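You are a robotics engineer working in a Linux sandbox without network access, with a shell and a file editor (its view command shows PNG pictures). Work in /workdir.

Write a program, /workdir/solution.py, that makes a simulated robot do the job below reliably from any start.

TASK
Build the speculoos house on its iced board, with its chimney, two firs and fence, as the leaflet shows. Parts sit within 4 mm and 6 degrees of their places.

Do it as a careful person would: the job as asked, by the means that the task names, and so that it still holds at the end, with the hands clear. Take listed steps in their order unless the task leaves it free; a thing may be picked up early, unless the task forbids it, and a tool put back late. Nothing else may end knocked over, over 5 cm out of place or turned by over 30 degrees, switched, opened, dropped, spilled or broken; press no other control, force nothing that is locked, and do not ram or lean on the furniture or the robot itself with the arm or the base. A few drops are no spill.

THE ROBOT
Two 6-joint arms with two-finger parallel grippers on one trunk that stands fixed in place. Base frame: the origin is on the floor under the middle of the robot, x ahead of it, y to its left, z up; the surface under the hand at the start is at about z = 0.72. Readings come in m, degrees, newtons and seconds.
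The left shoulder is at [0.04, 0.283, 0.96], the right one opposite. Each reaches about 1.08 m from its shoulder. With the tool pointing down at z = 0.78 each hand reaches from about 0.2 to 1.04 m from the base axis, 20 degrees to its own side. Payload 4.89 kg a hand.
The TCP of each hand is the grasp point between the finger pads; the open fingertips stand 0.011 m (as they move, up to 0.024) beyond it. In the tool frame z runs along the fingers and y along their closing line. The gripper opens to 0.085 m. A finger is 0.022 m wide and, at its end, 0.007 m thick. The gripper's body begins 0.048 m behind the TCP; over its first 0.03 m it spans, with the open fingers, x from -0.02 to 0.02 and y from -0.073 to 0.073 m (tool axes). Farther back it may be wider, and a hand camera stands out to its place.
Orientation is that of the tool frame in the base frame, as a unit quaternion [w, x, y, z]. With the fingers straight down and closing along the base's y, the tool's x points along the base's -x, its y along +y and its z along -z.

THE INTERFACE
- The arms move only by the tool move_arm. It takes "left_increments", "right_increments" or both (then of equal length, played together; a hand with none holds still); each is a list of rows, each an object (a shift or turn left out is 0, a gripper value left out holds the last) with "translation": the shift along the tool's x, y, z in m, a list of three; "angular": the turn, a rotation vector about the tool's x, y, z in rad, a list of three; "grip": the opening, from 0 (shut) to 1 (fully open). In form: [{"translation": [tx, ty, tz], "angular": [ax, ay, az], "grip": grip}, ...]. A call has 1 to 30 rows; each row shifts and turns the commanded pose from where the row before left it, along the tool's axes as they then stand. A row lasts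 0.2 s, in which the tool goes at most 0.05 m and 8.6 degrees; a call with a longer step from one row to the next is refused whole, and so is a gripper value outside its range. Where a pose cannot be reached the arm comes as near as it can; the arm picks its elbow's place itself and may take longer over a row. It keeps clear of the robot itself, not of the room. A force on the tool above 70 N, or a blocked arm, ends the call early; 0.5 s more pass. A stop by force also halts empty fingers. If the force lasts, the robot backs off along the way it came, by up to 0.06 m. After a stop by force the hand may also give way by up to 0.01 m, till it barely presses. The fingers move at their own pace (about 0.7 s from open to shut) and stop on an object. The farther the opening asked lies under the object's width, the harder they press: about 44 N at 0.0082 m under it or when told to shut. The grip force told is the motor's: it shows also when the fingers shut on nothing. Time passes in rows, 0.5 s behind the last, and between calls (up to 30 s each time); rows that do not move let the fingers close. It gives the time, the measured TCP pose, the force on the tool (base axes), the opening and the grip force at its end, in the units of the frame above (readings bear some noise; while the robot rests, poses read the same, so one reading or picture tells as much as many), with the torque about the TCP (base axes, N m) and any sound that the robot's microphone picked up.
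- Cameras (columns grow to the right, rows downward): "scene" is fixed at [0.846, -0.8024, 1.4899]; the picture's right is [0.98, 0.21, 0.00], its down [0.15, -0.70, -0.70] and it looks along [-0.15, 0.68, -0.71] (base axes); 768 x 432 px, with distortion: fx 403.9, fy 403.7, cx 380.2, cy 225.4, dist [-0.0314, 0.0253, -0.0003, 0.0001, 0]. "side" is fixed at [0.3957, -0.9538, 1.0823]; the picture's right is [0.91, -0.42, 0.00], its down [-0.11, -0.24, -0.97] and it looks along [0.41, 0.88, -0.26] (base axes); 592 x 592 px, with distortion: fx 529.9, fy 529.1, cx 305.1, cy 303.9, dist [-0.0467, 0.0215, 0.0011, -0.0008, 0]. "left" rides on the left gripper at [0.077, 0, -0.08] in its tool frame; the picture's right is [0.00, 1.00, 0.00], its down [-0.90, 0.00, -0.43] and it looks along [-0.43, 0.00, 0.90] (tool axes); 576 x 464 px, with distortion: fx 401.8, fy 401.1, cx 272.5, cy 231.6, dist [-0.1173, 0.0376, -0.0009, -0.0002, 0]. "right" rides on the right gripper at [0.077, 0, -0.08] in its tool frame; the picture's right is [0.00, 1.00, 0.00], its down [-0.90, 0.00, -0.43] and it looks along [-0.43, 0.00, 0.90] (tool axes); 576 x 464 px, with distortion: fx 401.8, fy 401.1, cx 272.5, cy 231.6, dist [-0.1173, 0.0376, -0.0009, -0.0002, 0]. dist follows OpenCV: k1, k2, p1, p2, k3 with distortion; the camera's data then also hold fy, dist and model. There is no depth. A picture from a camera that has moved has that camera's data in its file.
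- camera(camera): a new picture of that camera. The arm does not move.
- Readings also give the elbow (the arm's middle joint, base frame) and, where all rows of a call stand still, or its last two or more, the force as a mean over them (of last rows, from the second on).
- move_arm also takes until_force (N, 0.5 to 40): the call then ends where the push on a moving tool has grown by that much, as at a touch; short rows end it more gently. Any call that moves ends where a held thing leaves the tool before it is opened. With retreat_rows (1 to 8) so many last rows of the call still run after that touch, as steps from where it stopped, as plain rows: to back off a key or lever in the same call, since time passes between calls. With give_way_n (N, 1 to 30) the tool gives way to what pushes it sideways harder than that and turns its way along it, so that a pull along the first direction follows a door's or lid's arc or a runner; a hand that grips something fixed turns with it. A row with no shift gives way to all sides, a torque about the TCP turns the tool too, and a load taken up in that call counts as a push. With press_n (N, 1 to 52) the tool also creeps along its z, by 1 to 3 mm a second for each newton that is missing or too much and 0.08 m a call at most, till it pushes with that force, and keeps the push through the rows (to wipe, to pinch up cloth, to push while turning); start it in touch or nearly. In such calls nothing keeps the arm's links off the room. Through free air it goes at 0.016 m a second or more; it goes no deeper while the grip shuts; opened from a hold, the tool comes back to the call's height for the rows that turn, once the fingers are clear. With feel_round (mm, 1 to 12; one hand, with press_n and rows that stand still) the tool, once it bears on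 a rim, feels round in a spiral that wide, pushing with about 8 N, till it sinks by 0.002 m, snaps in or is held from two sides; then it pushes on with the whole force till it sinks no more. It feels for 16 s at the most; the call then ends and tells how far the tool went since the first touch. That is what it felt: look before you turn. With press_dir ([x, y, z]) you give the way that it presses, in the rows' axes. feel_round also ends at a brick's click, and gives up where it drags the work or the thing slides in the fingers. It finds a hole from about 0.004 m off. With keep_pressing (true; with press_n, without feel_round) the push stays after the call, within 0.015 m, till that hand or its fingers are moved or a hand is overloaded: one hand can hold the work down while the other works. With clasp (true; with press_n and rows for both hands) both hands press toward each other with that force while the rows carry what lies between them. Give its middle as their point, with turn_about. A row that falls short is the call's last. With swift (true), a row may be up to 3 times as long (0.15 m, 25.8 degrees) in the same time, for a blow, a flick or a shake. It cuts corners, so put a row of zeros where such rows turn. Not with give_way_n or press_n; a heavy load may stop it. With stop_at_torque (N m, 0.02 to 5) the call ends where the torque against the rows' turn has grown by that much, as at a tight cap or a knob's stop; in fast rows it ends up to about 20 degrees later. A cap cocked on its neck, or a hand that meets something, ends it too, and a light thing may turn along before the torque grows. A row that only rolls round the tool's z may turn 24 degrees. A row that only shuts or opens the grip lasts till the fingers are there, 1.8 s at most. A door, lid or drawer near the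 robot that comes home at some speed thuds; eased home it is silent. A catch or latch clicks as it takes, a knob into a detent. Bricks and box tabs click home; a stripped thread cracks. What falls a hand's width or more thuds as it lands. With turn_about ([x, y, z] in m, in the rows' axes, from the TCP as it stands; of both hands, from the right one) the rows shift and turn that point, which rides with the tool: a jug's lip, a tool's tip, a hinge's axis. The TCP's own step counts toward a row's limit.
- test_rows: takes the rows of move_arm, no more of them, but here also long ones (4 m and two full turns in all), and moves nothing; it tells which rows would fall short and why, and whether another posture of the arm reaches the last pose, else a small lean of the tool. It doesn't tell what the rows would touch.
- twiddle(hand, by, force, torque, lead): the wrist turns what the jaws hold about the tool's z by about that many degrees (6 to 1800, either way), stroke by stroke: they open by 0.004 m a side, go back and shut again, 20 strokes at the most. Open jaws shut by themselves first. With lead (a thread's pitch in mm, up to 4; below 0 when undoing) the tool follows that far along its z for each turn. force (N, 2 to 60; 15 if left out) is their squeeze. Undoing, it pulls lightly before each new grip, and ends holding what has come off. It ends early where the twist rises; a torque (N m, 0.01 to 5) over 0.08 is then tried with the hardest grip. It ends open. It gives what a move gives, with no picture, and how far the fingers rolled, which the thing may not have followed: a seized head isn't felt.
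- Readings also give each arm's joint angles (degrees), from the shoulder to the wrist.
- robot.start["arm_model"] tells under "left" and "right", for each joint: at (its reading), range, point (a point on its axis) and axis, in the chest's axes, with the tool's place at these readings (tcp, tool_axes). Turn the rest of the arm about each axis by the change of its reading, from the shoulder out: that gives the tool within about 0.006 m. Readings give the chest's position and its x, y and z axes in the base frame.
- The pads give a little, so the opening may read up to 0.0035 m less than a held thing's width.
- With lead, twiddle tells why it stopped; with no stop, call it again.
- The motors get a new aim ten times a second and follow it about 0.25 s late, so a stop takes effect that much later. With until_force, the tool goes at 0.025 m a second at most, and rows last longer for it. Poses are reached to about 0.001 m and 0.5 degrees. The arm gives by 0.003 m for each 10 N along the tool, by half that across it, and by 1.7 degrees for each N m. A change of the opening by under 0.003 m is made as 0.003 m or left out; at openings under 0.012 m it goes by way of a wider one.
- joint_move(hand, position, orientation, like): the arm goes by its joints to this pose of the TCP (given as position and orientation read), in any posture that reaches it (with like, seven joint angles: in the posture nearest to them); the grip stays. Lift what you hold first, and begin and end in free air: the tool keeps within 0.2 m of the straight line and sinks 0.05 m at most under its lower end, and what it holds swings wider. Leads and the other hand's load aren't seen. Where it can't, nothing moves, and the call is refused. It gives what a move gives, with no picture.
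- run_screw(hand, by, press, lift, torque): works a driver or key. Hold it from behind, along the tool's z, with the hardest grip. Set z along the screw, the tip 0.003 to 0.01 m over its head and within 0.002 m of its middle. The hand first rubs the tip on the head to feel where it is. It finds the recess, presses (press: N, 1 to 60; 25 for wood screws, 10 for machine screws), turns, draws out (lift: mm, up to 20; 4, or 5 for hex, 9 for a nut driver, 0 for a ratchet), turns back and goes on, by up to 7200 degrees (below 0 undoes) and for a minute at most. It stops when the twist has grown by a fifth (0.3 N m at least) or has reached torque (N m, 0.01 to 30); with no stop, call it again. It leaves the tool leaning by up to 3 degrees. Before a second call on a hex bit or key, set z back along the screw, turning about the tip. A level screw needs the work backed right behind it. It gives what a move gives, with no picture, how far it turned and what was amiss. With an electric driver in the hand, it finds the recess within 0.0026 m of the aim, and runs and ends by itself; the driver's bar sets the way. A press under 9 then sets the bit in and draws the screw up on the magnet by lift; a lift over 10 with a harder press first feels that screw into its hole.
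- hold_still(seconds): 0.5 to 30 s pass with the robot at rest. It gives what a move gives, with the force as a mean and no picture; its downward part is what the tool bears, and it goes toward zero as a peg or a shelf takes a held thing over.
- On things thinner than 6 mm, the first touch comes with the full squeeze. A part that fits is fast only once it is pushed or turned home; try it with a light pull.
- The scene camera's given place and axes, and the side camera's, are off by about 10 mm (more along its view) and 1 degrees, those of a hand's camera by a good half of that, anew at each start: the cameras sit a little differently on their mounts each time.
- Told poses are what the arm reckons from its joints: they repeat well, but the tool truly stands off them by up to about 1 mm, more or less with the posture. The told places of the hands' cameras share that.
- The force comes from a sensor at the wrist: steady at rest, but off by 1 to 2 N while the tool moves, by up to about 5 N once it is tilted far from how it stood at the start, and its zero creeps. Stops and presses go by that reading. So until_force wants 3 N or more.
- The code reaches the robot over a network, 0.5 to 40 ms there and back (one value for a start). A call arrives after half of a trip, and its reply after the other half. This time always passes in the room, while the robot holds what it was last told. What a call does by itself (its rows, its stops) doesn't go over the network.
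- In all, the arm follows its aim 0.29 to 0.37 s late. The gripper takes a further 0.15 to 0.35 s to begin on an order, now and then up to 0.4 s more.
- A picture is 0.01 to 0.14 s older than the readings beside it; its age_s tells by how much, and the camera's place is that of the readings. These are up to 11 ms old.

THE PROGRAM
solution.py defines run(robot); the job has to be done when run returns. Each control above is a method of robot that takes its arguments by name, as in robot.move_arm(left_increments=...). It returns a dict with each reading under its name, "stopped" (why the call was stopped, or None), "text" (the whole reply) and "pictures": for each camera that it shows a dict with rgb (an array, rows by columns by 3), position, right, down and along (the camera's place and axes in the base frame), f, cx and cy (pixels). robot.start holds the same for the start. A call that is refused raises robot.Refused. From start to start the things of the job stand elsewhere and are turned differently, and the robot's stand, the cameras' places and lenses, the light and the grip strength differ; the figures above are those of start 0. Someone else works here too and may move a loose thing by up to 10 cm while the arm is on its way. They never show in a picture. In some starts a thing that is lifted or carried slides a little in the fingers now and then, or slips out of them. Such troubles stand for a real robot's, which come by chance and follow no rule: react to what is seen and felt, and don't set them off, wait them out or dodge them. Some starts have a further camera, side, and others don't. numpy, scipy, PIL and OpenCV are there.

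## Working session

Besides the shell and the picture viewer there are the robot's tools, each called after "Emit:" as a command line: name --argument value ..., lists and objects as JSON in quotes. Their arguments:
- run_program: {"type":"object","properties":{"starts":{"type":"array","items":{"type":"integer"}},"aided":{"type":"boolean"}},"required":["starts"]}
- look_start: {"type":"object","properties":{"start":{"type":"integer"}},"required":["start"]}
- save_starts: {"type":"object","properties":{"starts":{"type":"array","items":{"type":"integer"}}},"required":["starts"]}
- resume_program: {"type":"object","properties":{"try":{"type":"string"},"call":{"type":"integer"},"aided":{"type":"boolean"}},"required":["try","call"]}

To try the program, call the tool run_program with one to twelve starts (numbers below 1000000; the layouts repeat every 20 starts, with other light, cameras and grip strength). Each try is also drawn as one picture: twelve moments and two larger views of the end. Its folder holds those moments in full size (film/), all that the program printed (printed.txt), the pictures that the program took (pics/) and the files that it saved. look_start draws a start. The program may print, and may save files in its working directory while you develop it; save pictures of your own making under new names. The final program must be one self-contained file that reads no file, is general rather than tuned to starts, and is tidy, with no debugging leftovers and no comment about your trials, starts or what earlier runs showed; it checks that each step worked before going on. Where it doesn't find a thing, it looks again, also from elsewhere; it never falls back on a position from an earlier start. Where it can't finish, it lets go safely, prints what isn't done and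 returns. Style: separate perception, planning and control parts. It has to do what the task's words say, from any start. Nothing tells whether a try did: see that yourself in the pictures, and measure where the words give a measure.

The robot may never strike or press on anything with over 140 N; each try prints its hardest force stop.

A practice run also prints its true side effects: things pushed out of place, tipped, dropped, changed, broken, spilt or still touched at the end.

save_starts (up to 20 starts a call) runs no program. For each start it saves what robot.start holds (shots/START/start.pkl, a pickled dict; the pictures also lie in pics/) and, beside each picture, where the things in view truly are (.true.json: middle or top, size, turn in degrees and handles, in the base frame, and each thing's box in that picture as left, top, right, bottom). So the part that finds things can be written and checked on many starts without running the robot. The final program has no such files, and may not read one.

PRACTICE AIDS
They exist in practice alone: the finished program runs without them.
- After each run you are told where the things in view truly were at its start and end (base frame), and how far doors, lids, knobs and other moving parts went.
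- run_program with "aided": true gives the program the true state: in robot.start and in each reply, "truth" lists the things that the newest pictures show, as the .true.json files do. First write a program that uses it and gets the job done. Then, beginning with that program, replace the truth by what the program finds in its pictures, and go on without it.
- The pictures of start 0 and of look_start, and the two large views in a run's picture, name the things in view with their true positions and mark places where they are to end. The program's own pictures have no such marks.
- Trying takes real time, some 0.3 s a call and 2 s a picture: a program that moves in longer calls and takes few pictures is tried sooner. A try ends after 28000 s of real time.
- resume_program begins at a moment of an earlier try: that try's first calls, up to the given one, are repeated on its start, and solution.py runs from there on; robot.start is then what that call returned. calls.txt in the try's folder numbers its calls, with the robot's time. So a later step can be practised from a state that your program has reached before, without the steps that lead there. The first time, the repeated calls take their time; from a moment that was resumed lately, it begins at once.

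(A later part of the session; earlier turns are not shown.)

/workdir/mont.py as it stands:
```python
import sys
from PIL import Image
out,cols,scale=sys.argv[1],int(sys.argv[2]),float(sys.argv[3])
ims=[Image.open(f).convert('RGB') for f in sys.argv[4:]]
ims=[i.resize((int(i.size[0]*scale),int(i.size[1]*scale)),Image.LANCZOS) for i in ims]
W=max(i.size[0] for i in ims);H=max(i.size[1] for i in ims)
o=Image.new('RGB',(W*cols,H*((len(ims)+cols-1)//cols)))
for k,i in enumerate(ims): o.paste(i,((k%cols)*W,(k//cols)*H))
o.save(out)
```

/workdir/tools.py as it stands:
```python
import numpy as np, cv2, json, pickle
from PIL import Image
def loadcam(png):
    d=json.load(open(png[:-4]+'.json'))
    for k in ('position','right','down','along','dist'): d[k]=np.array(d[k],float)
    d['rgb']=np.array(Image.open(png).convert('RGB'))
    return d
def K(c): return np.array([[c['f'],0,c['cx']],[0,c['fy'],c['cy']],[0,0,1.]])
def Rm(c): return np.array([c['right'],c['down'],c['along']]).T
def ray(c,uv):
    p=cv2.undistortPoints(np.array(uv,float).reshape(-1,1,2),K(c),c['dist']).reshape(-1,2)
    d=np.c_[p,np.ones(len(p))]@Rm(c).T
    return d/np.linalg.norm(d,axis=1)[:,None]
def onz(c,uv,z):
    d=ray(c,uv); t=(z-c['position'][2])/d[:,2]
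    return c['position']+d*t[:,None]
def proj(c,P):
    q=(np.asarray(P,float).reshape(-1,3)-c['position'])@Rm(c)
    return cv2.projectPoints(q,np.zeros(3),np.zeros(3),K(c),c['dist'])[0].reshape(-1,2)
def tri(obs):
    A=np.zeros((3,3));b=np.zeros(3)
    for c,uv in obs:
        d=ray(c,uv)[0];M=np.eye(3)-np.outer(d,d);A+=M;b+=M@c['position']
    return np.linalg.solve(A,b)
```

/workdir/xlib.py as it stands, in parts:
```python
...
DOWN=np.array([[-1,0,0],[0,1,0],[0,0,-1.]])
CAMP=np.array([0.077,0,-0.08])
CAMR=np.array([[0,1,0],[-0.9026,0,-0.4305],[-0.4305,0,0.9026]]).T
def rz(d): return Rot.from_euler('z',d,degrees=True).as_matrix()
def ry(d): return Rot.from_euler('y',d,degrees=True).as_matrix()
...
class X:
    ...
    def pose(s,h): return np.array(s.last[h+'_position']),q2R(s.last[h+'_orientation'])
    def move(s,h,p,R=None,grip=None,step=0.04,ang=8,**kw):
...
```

View /workdir/v/l1.png

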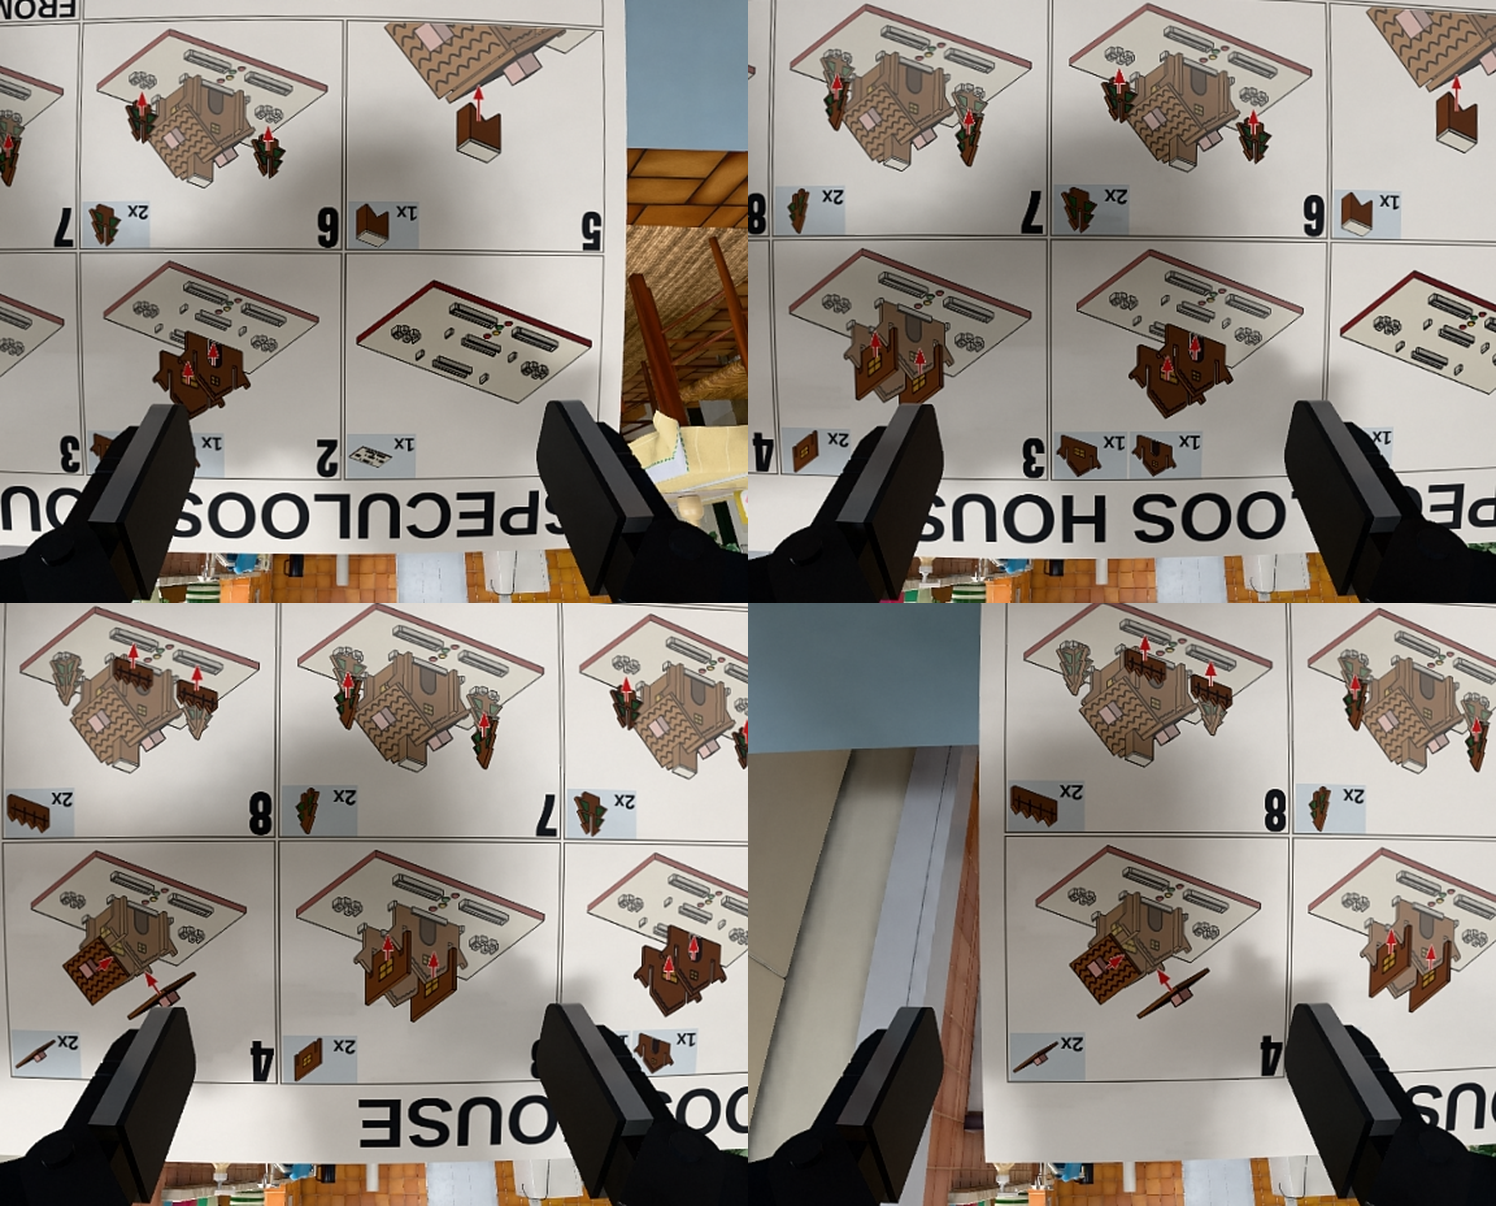

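```bash
cd /workdir; python3 -c "
from PIL import Image
P='runs/002_start0/pics/'
def c(n,box,s=3.4):
    i=Image.open(P+n+'_right.png').crop(box).rotate(180); return i.resize((int(i.size[0]*s),int(i.size[1]*s)),Image.LANCZOS)
ims=[c('009',(235,180,445,380)),c('009',(20,180,230,380)),c('013',(190,175,420,375)),c('007',(260,5,470,205))]
o=Image.new('RGB',(1500,1360))
for k,i in enumerate(ims): o.paste(i,((k%2)*780 if k!=1 else 780,(k//2)*680))
o.save('v/l4.png')
"; P=runs/002_start0/pics; python3 -c "
from PIL import Image
P='runs/002_start0/pics/'
ims=[Image.open(P+n+'_right.png').rotate(180).crop((0,130,576,464)).resize((1440,835),Image.LANCZOS) for n in ('025','031')]
o=Image.new('RGB',(1440,1670))
for k,i in enumerate(ims): o.paste(i,(0,k*835))
o.save('v/l5.png')
"
```

```text
(no output)
```

View /workdir/v/l4.png

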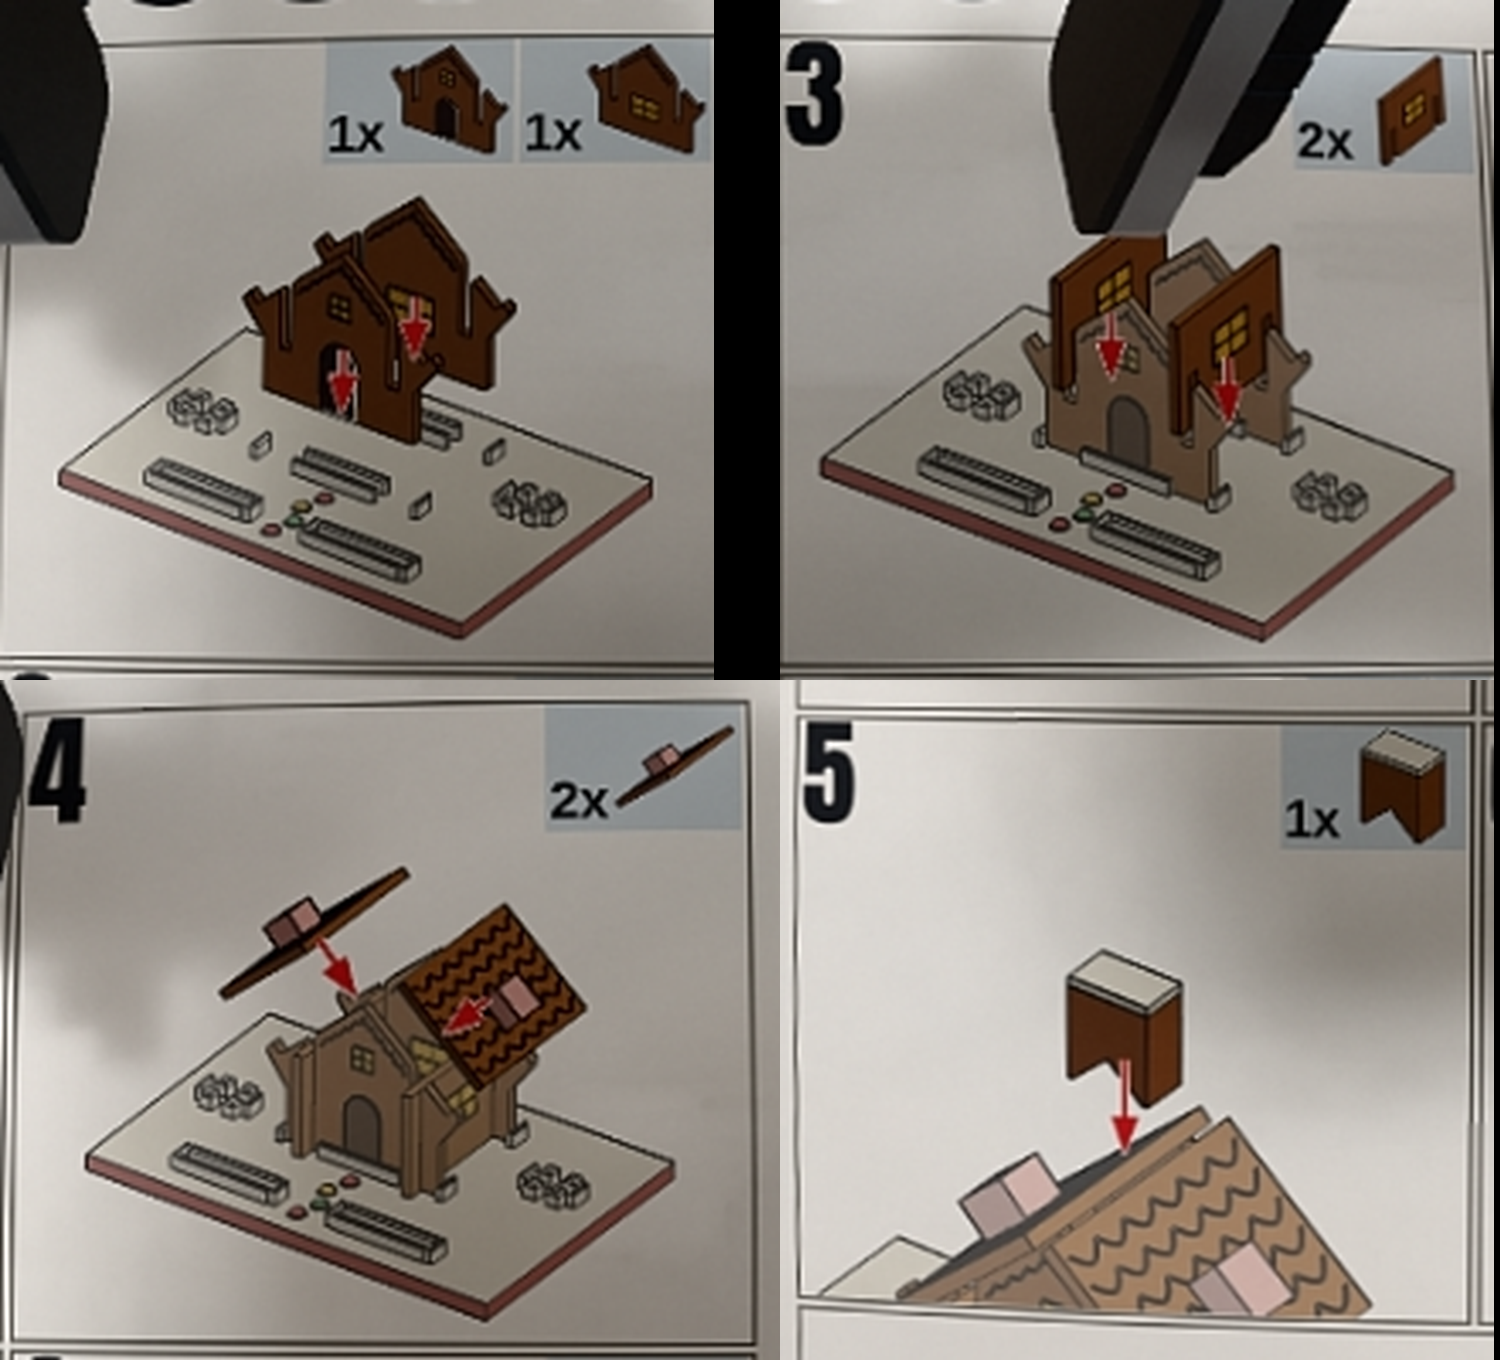

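View /workdir/v/l5.png

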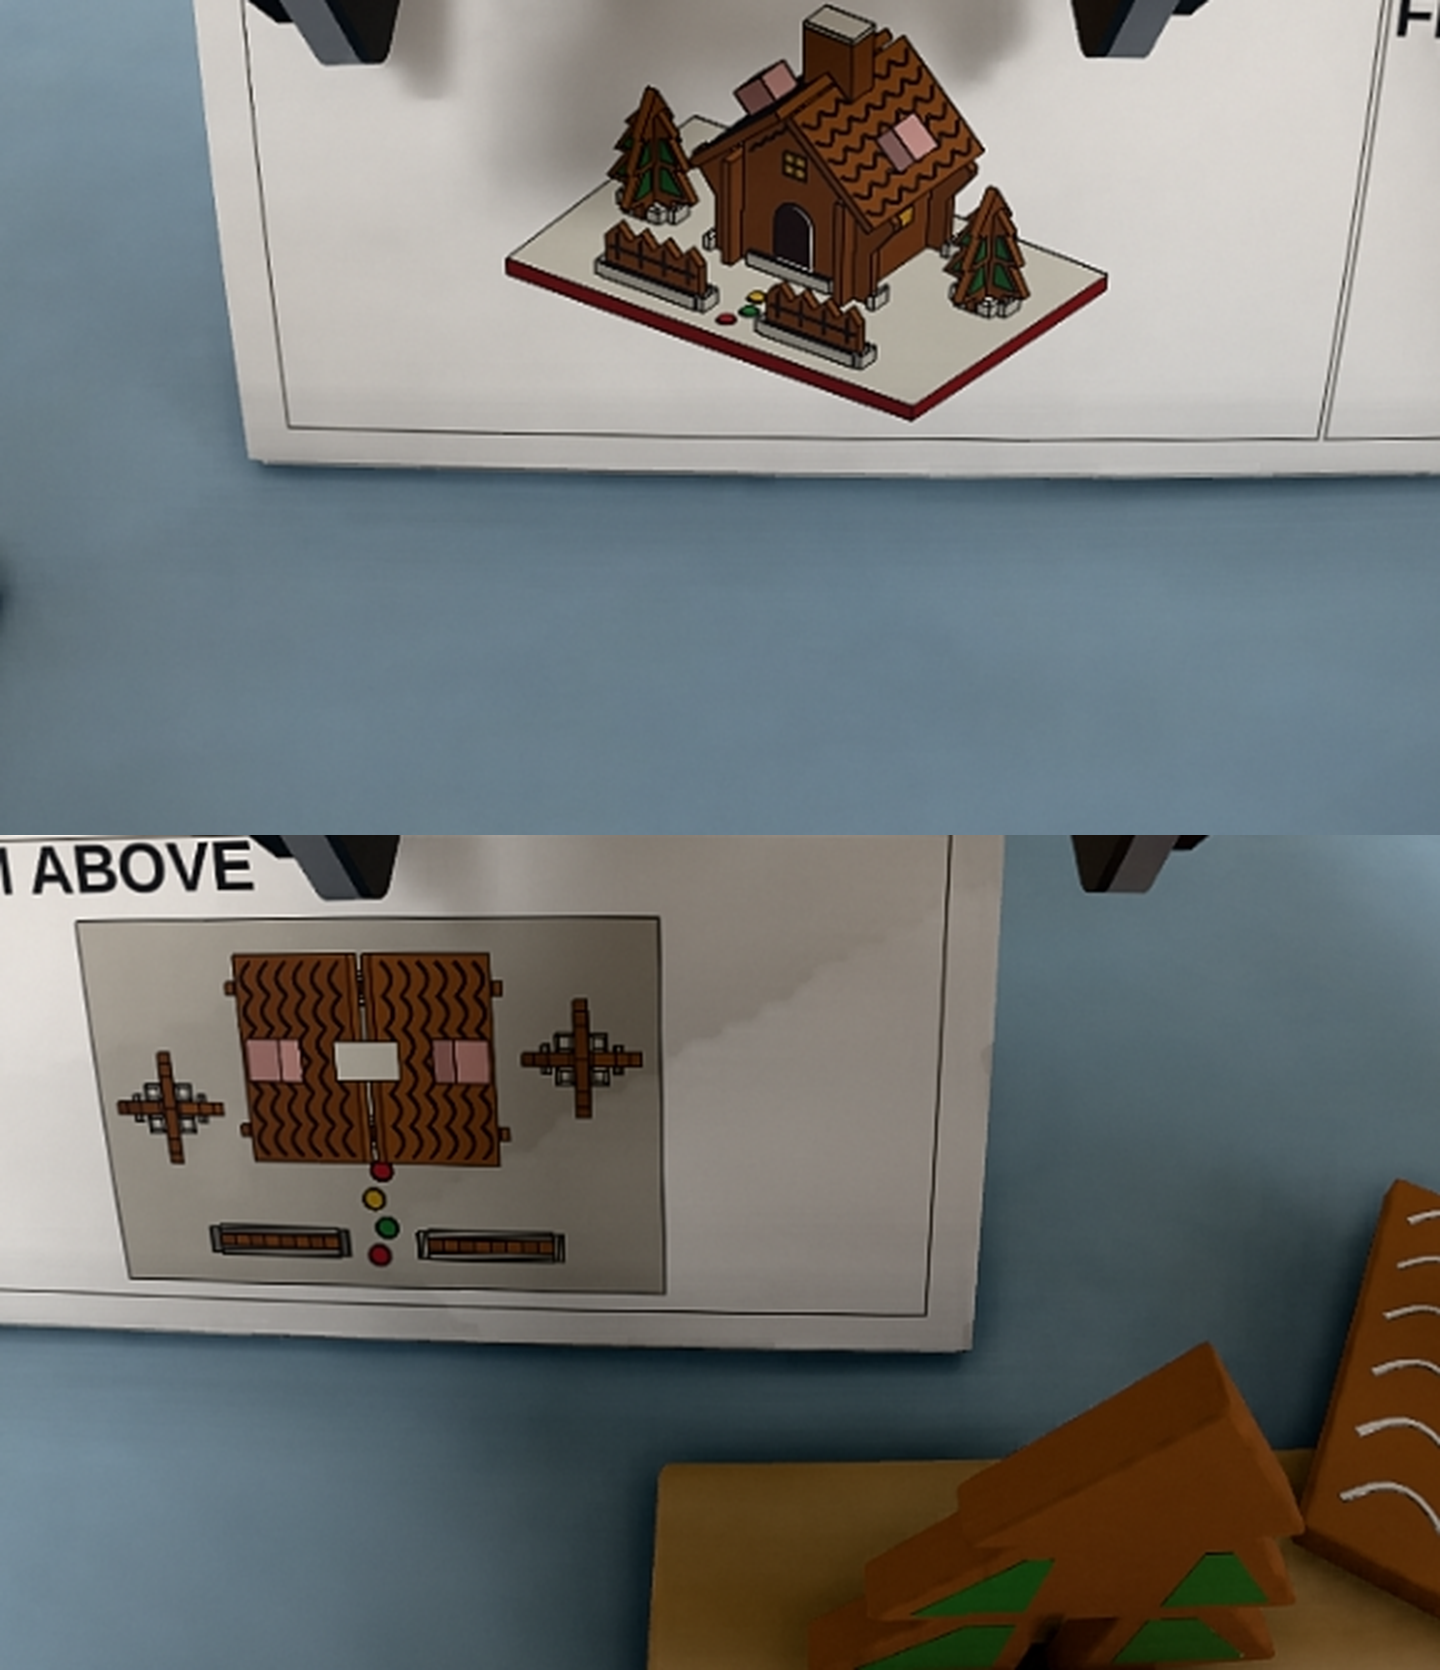

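```bash
cd /workdir
cat > body.py <<'EOF'
def run(robot):
    x=X(robot)
    def settle(h,t,d,yaw,pitch):
        R=rz(yaw)@ry(-pitch)@DOWN
        p=np.array(t)-R@CAMR[:,2]*d-R@CAMP
        x.move(h,p,R)
        x.last=robot.move_arm(**{h+'_increments':[{}]*2}) if False else robot.hold_still(seconds=0.5)
        r=robot.camera(camera=h)
        log.append((h,t,d,yaw,pitch,x.pose(h)))
    log=[]
    x.move('right',[0.5,-0.5,1.1])
    B=np.array([0.696,-0.039,0.729])
    for yaw,pitch,d in ((0,-25,0.3),(0,0,0.3),(60,-10,0.3),(-60,-10,0.3),(-90,-25,0.3),(-90,10,0.28),(0,20,0.28)):
        settle('left',B,d,yaw,pitch)
    for dx,dy in ((-0.05,0.07),(-0.05,-0.07),(0.05,-0.07),(0.05,0.07),(0,0.12),(0,-0.12)):
        settle('left',B+[dx,dy,0],0.16,0,-10)
    for dx,dy in ((0,-0.12),(0.02,0.0),(0.08,0.05),(0,0.12)):
        settle('left',B+[dx,dy,0],0.16,-70,10)
    x.move('left',[0.65,0.1,1.0],DOWN)
    W=np.array([0.775,0.259,0.76])
    for yaw,pitch,d in ((0,-25,0.3),(0,10,0.3),(-50,10,0.3),(-90,10,0.3),(-90,-15,0.3),(50,10,0.3),(90,10,0.3)):
        settle('left',W,d,yaw,pitch)
    settle('left',[0.675,0.255,0.745],0.18,0,35)
    x.move('left',[0.5,0.45,1.1],DOWN)
    W=np.array([0.772,-0.345,0.74])
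    for yaw,pitch,d in ((0,-25,0.33),(0,10,0.3),(-50,10,0.3),(50,10,0.3),(90,10,0.3),(90,-15,0.3)):
        settle('right',W,d,yaw,pitch)
    settle('right',[0.707,-0.395,0.735],0.19,0,-20)
    settle('right',[0.707,-0.395,0.735],0.17,0,15)
    settle('right',[0.707,-0.395,0.735],0.17,80,15)
    settle('right',[0.722,-0.29,0.76],0.17,0,40)
    settle('right',[0.609,-0.392,0.742],0.16,38,40)
    settle('right',[0.609,-0.392,0.742],0.16,-20,10)
    pickle.dump(log,open('log.pkl','wb'))
EOF
cat xlib.py body.py > solution.py
```

```text
(no output)
```

Emit:
run_program --starts '[0]'

```text
start 0: the program ran to its end; ended at 124 s after 114 calls; force stops 0; side effects: none; picture: runs/003_start0/film.png
truly, at the start (base frame, m): iced cake board middle [0.696, -0.039, 0.731], turned 90.0 degrees; door gable middle [0.83, 0.261, 0.791], turned -88.0 degrees; window gable middle [0.88, 0.263, 0.791], turned -88.0 degrees; biscuit side wall middle [0.78, 0.259, 0.767], turned -88.0 degrees; biscuit fence middle [0.673, 0.301, 0.749], turned -88.0 degrees; biscuit roof half middle [0.707, -0.395, 0.741], turned -90.0 degrees; forked fir half middle [0.772, -0.29, 0.766], turned -90.0 degrees; pointed fir half middle [0.872, -0.29, 0.773], turned -90.0 degrees; biscuit side wall middle [0.73, 0.257, 0.767], turned -88.0 degrees; biscuit fence middle [0.677, 0.209, 0.749], turned -88.0 degrees; biscuit roof half middle [0.894, -0.41, 0.741], turned -34.0 degrees; forked fir half middle [0.722, -0.29, 0.766], turned -90.0 degrees; pointed fir half middle [0.822, -0.29, 0.773], turned -90.0 degrees; biscuit chimney middle [0.609, -0.392, 0.742], turned -52.0 degrees; biscuit wall rack middle [0.775, 0.259, 0.731], turned -88.0 degrees; biscuit roof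 rack middle [0.772, -0.345, 0.731], turned -90.0 degrees
truly, at the end (base frame, m): iced cake board middle [0.696, -0.039, 0.731], turned 90.0 degrees; door gable middle [0.83, 0.261, 0.791], turned -88.0 degrees; window gable middle [0.88, 0.263, 0.791], turned -88.0 degrees; biscuit side wall middle [0.78, 0.259, 0.767], turned -88.0 degrees; biscuit fence middle [0.673, 0.301, 0.749], turned -88.0 degrees; biscuit roof half middle [0.707, -0.395, 0.741], turned -90.0 degrees; forked fir half middle [0.772, -0.29, 0.766], turned -90.0 degrees; pointed fir half middle [0.872, -0.29, 0.773], turned -90.0 degrees; biscuit side wall middle [0.73, 0.257, 0.767], turned -88.0 degrees; biscuit fence middle [0.677, 0.209, 0.749], turned -88.0 degrees; biscuit roof half middle [0.894, -0.41, 0.741], turned -34.0 degrees; forked fir half middle [0.722, -0.29, 0.766], turned -90.0 degrees; pointed fir half middle [0.822, -0.29, 0.773], turned -90.0 degrees; biscuit chimney middle [0.609, -0.392, 0.742], turned -52.0 degrees; biscuit roof rack middle [0.772, -0.345, 0.731], turned -90.0 degrees; red napkin middle [0.748, -0.572, 0.736], its own corners [[0.732, -0.508, 0.722], [0.69, -0.604, 0.74], [0.731, -0.711, 0.716], [0.844, -0.55, 0.721]], 32% lying open
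s []
left t 33.7 err mm [0.4 0.5 0.2] deg 0.29 F [-0.1, -0.4, 0.3] w 0.0853 0.0 pics []
left t 35.8 err mm [-0.3  0.6 -0.1] deg 0.16 F [-0.4, -0.4, 0.8] w 0.0853 0.0 pics []
left t 38.8 err mm [ 0.7 -0.2 -0.4] deg 0.47 F [-0.6, -0.8, -0.1] w 0.0853 0.1 pics []
left t 42.4 err mm [-0.5  0.   0.4] deg 0.41 F [-0.2, -0.6, 0.8] w 0.0853 0.1 pics []
left t 44.9 err mm [ 1.1  0.  -0. ] deg 0.38 F [-0.1, 0.1, 0.1] w 0.0853 0.1 pics []
left t 46.9 err mm [-0.3  0.3 -0.1] deg 0.06 F [-0.5, -0.1, 0.6] w 0.0853 0.1 pics []
left t 49.1 err mm [-0.7 -0.2  0.1] deg 0.08 F [0.5, -0.5, 0.8] w 0.0853 0.1 pics []
left t 52.6 err mm [-0.2 -0.2  0. ] deg 0.26 F [0.4, -0.1, -0.2] w 0.0853 0.0 pics []
left t 55.2 err mm [-0.3 -0.9 -0.5] deg 0.13 F [-0.8, 0.0, 0.5] w 0.0853 0.1 pics []
left t 58.7 err mm [ 0.7  0.6 -0.6] deg 0.21 F [-0.4, -0.1, 0.3] w 0.0853 0.0 pics []
left t 61.8 err mm [-0.5  0.3 -0.2] deg 0.18 F [0.1, -0.2, 0.6] w 0.0853 0.1 pics []
left t 64.6 err mm [-0.1 -0.6  0.3] deg 0.26 F [-0.3, -0.6, 0.4] w 0.0853 0.0 pics []
left t 67.0 err mm [0.3 0.9 0.8] deg 0.65 F [0.1, 0.4, -0.5] w 0.0853 0.0 pics []
left t 72.3 err mm [-0.3 -0.8 -0.6] deg 0.39 F [0.1, 0.5, -0.8] w 0.0853 0.1 pics []
left t 74.9 err mm [-0.3  0.1 -0.2] deg 0.46 F [-0.4, 0.7, -0.3] w 0.0853 0.1 pics []
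left t 79.0 err mm [0.5 0.  0.4] deg 0.5 F [-0.1, 0.3, -0.1] w 0.0853 0.1 pics []
left t 82.6 err mm [ 0.   0.1 -0.2] deg 0.36 F [-0.3, 0.2, -0.2] w 0.0853 0.1 pics []
right t 85.4 err mm [-0.3 -0.7 -0.2] deg 0.26 F [2.0, -0.8, -1.5] w 0.0853 0.0 pics []
right t 88.8 err mm [ 0.4  1.  -0.8] deg 0.49 F [-0.2, -0.6, 0.5] w 0.0853 0.0 pics []
right t 92.7 err mm [-0.2 -0.6  0.5] deg 0.44 F [-0.4, -0.7, -0.2] w 0.0853 0.1 pics []
right t 97.0 err mm [ 0.4 -0.7  0.1] deg 0.39 F [0.2, 0.8, 0.2] w 0.0853 0.0 pics []
right t 99.6 err mm [-0.8  0.1 -0.7] deg 0.1 F [0.3, -0.3, -0.3] w 0.0853 0.1 pics []
right t 102.0 err mm [ 0.9 -0.1  0.4] deg 0.45 F [1.5, -1.3, -0.1] w 0.0853 0.3 pics []
right t 106.1 err mm [-0.3 -0.3  0.2] deg 0.36 F [1.3, -0.5, -0.5] w 0.0853 0.1 pics []
right t 108.7 err mm [-0.2  0.2 -0.2] deg 0.39 F [0.0, -0.4, 0.4] w 0.0853 0.0 pics []
right t 112.5 err mm [-0.2  0.4  0.2] deg 0.13 F [-0.4, -0.3, 0.0] w 0.0853 0.0 pics []
right t 116.4 err mm [-0.5  0.   0.5] deg 0.42 F [-2.3, -2.0, 2.4] w 0.0853 0.1 pics []
right t 119.2 err mm [ 0.4 -0.3  0.5] deg 0.25 F [-2.2, -1.3, 2.0] w 0.0853 0.1 pics []
right t 122.6 err mm [-0.3  0.   0.3] deg 0.55 F [-0.5, -0.6, 0.2] w 0.0853 0.0 pics []
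```

```bash
cd /workdir; P=runs/003_start0/pics; ls $P | grep png | tr '\n' ' '; python3 mont.py v/a.png 3 1 $(ls $P/*left.png | sed -n 2,10p); python3 mont.py v/b.png 3 1 $(ls $P/*left.png | sed -n 11,19p)
```

```text
000_left.png 000_right.png 000_scene.png 000_side.png 004_left.png 008_left.png 011_left.png 015_left.png 018_left.png 022_left.png 026_left.png 029_left.png 032_left.png 036_left.png 039_left.png 043_left.png 046_left.png 050_left.png 053_left.png 057_left.png 060_left.png 065_left.png 068_left.png 072_left.png 075_left.png 079_left.png 083_left.png 086_left.png 090_left.png 095_right.png 098_right.png 102_right.png 106_right.png 109_right.png 112_right.png 116_right.png 119_right.png 123_right.png 126_right.png 130_right.png 133_right.png 
```

View /workdir/v/a.png

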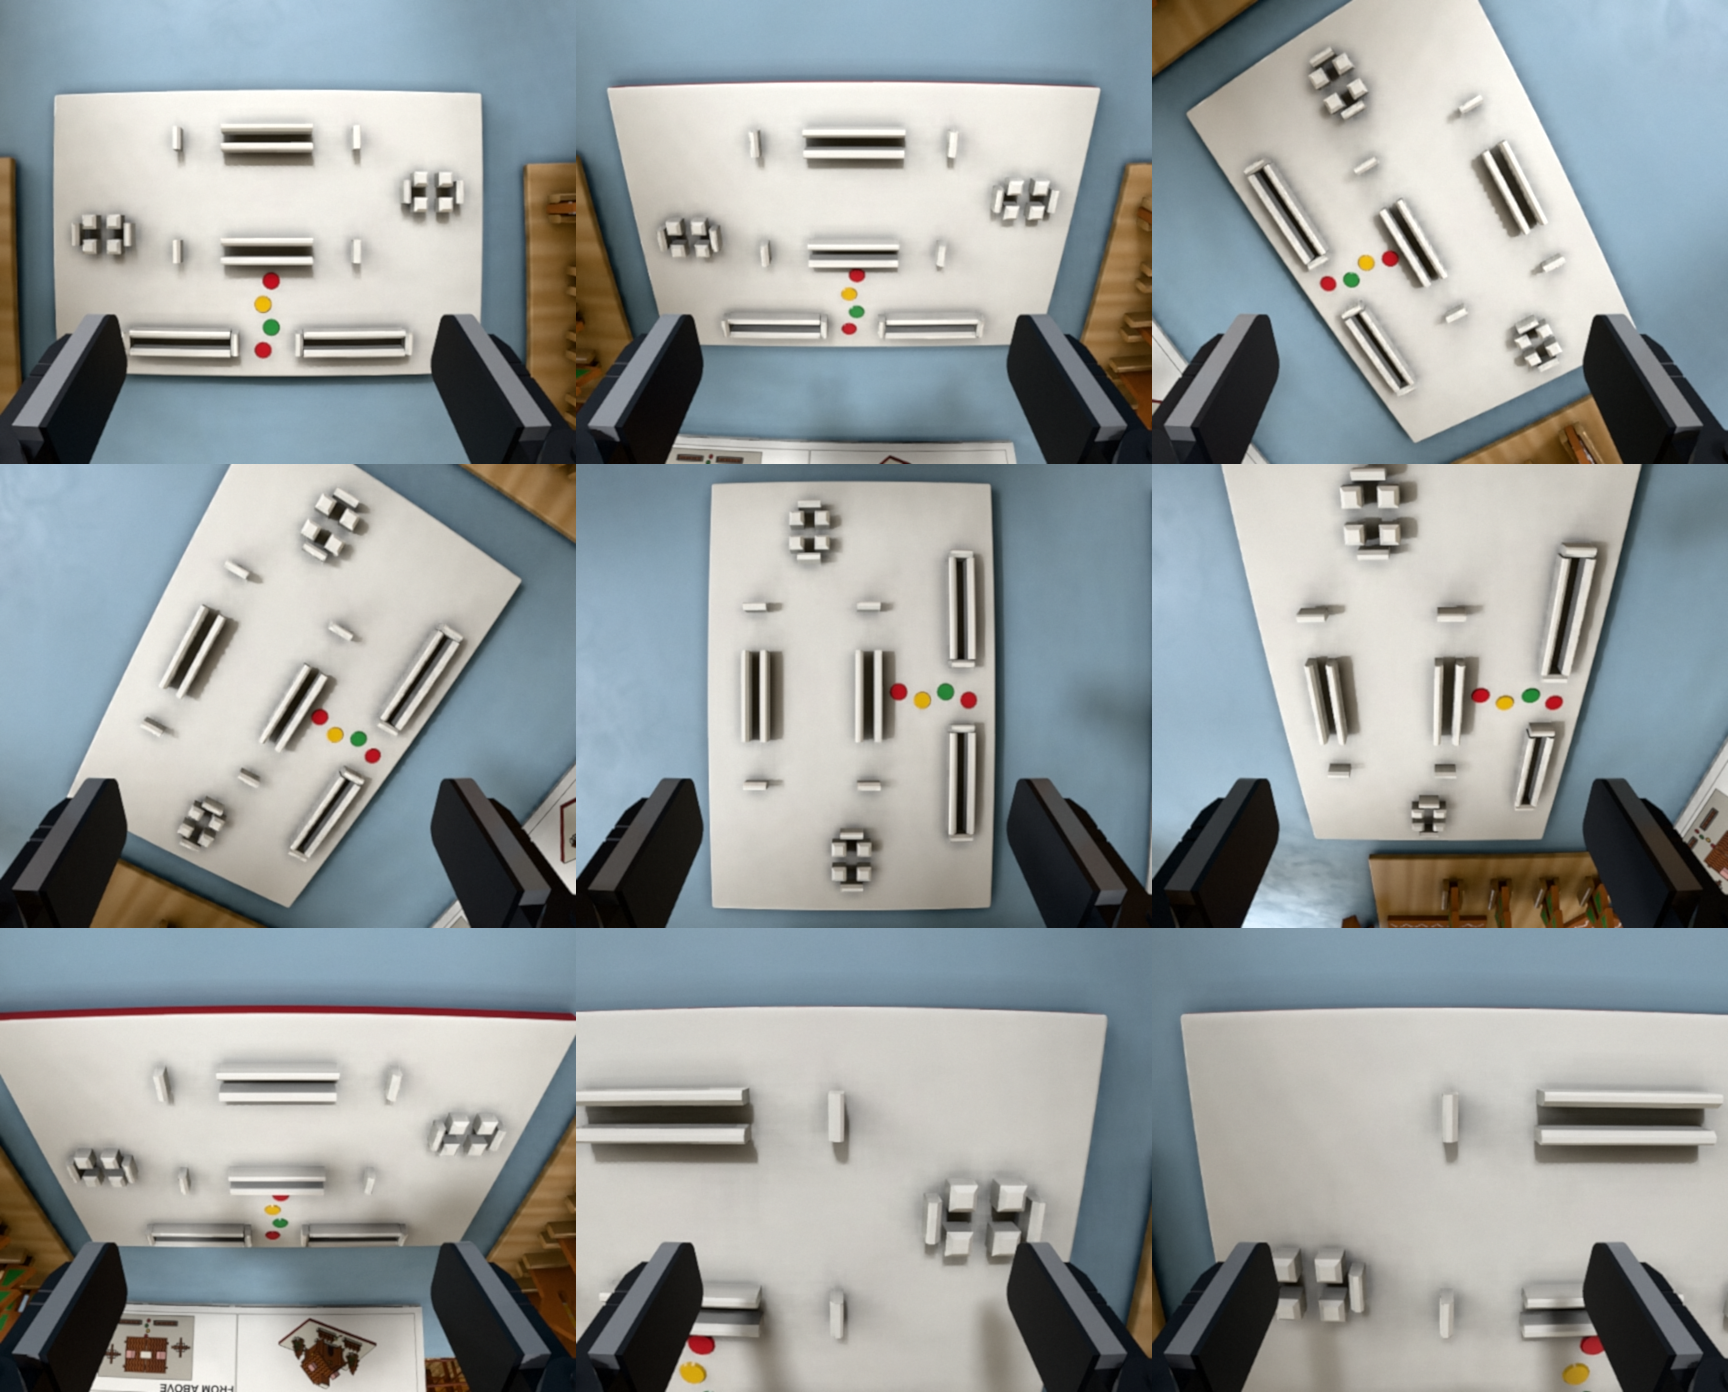

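View /workdir/v/b.png

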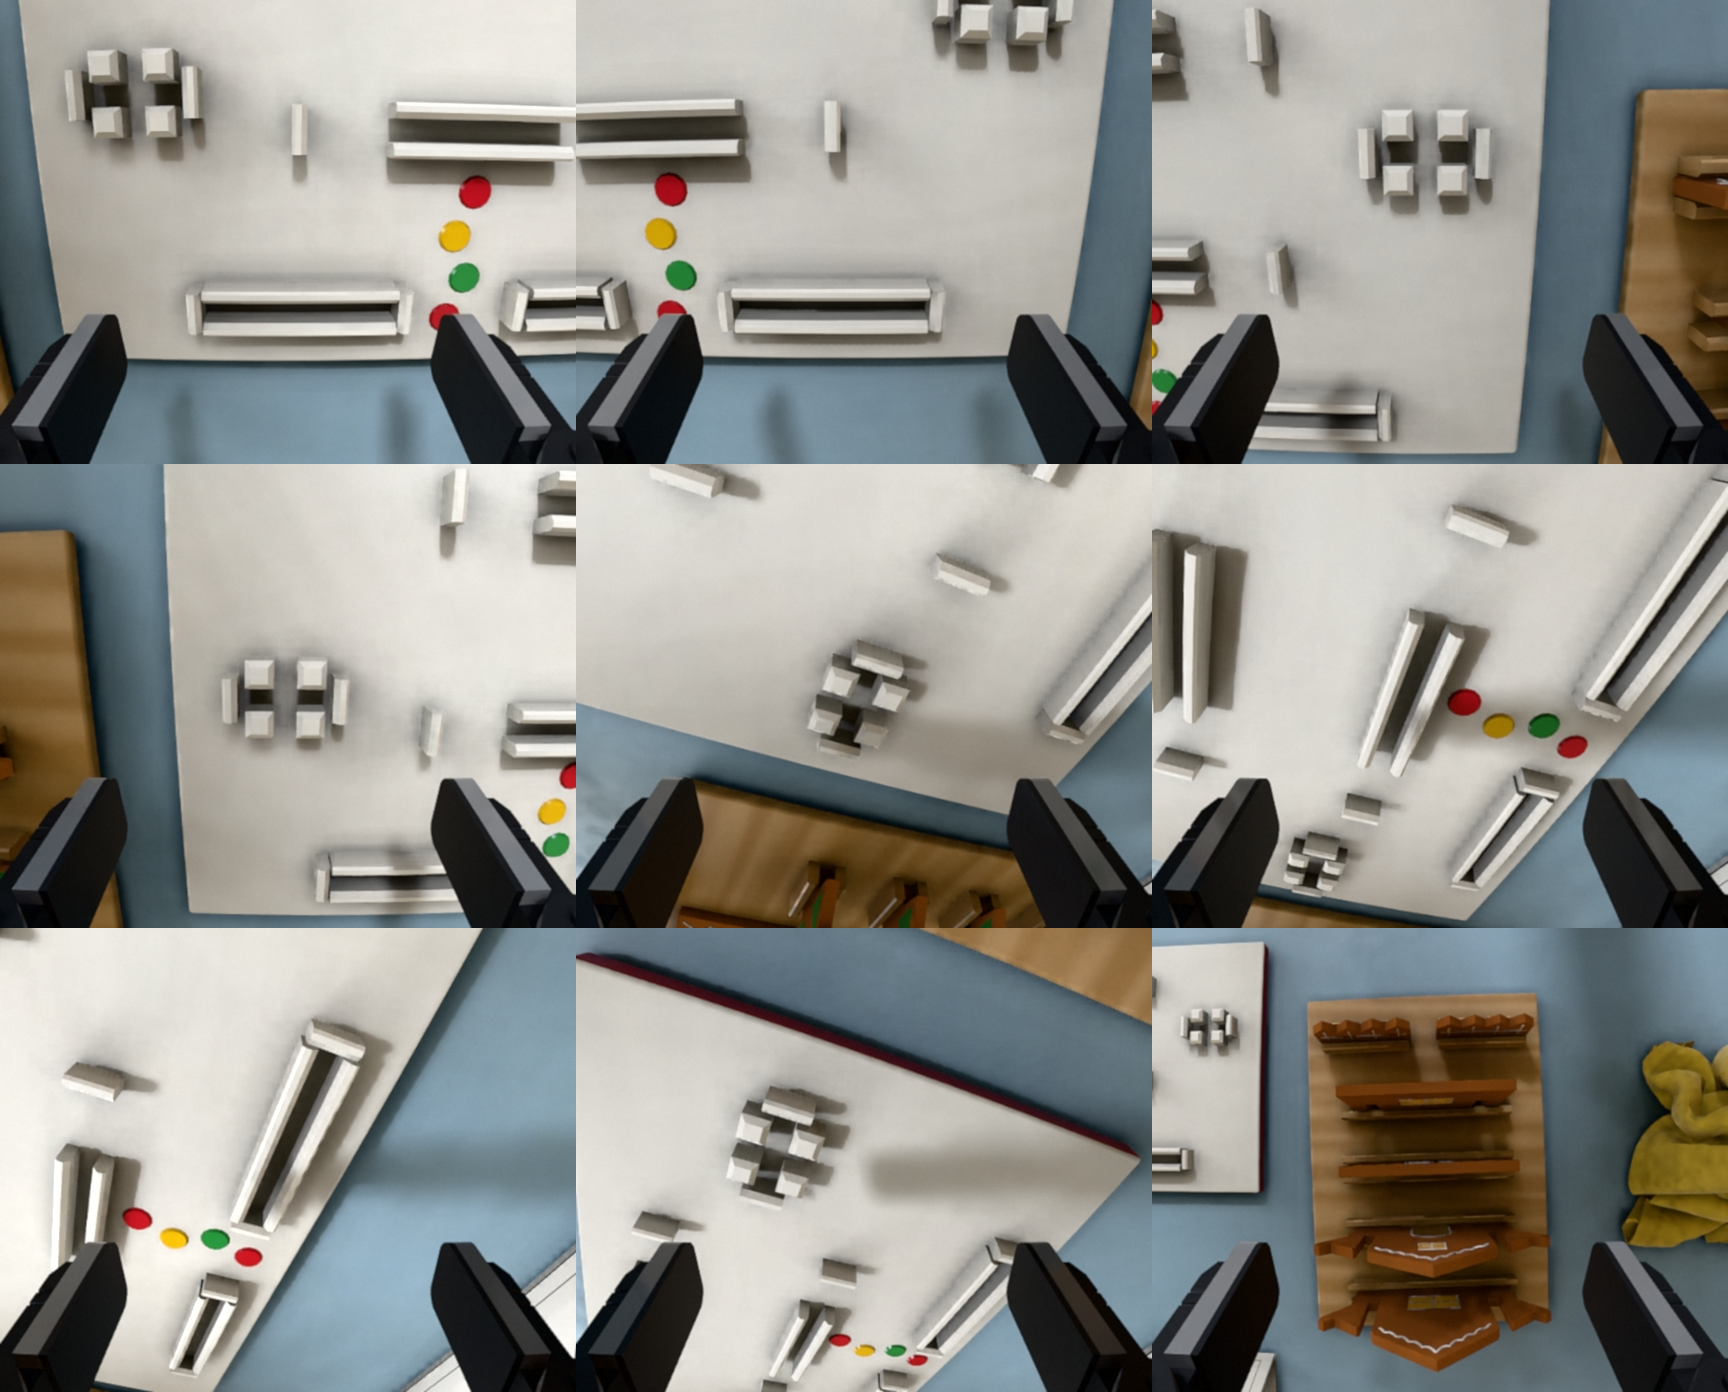

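```bash
cd /workdir; P=runs/003_start0/pics; python3 mont.py v/a.png 3 1 $P/0{68,72,75,79,83,86,90}_left.png $P/{095,098}_right.png; python3 mont.py v/b.png 3 1 $P/1{02,06,09,16,19,23,26,30,33}_right.png
```

```text
(no output)
```

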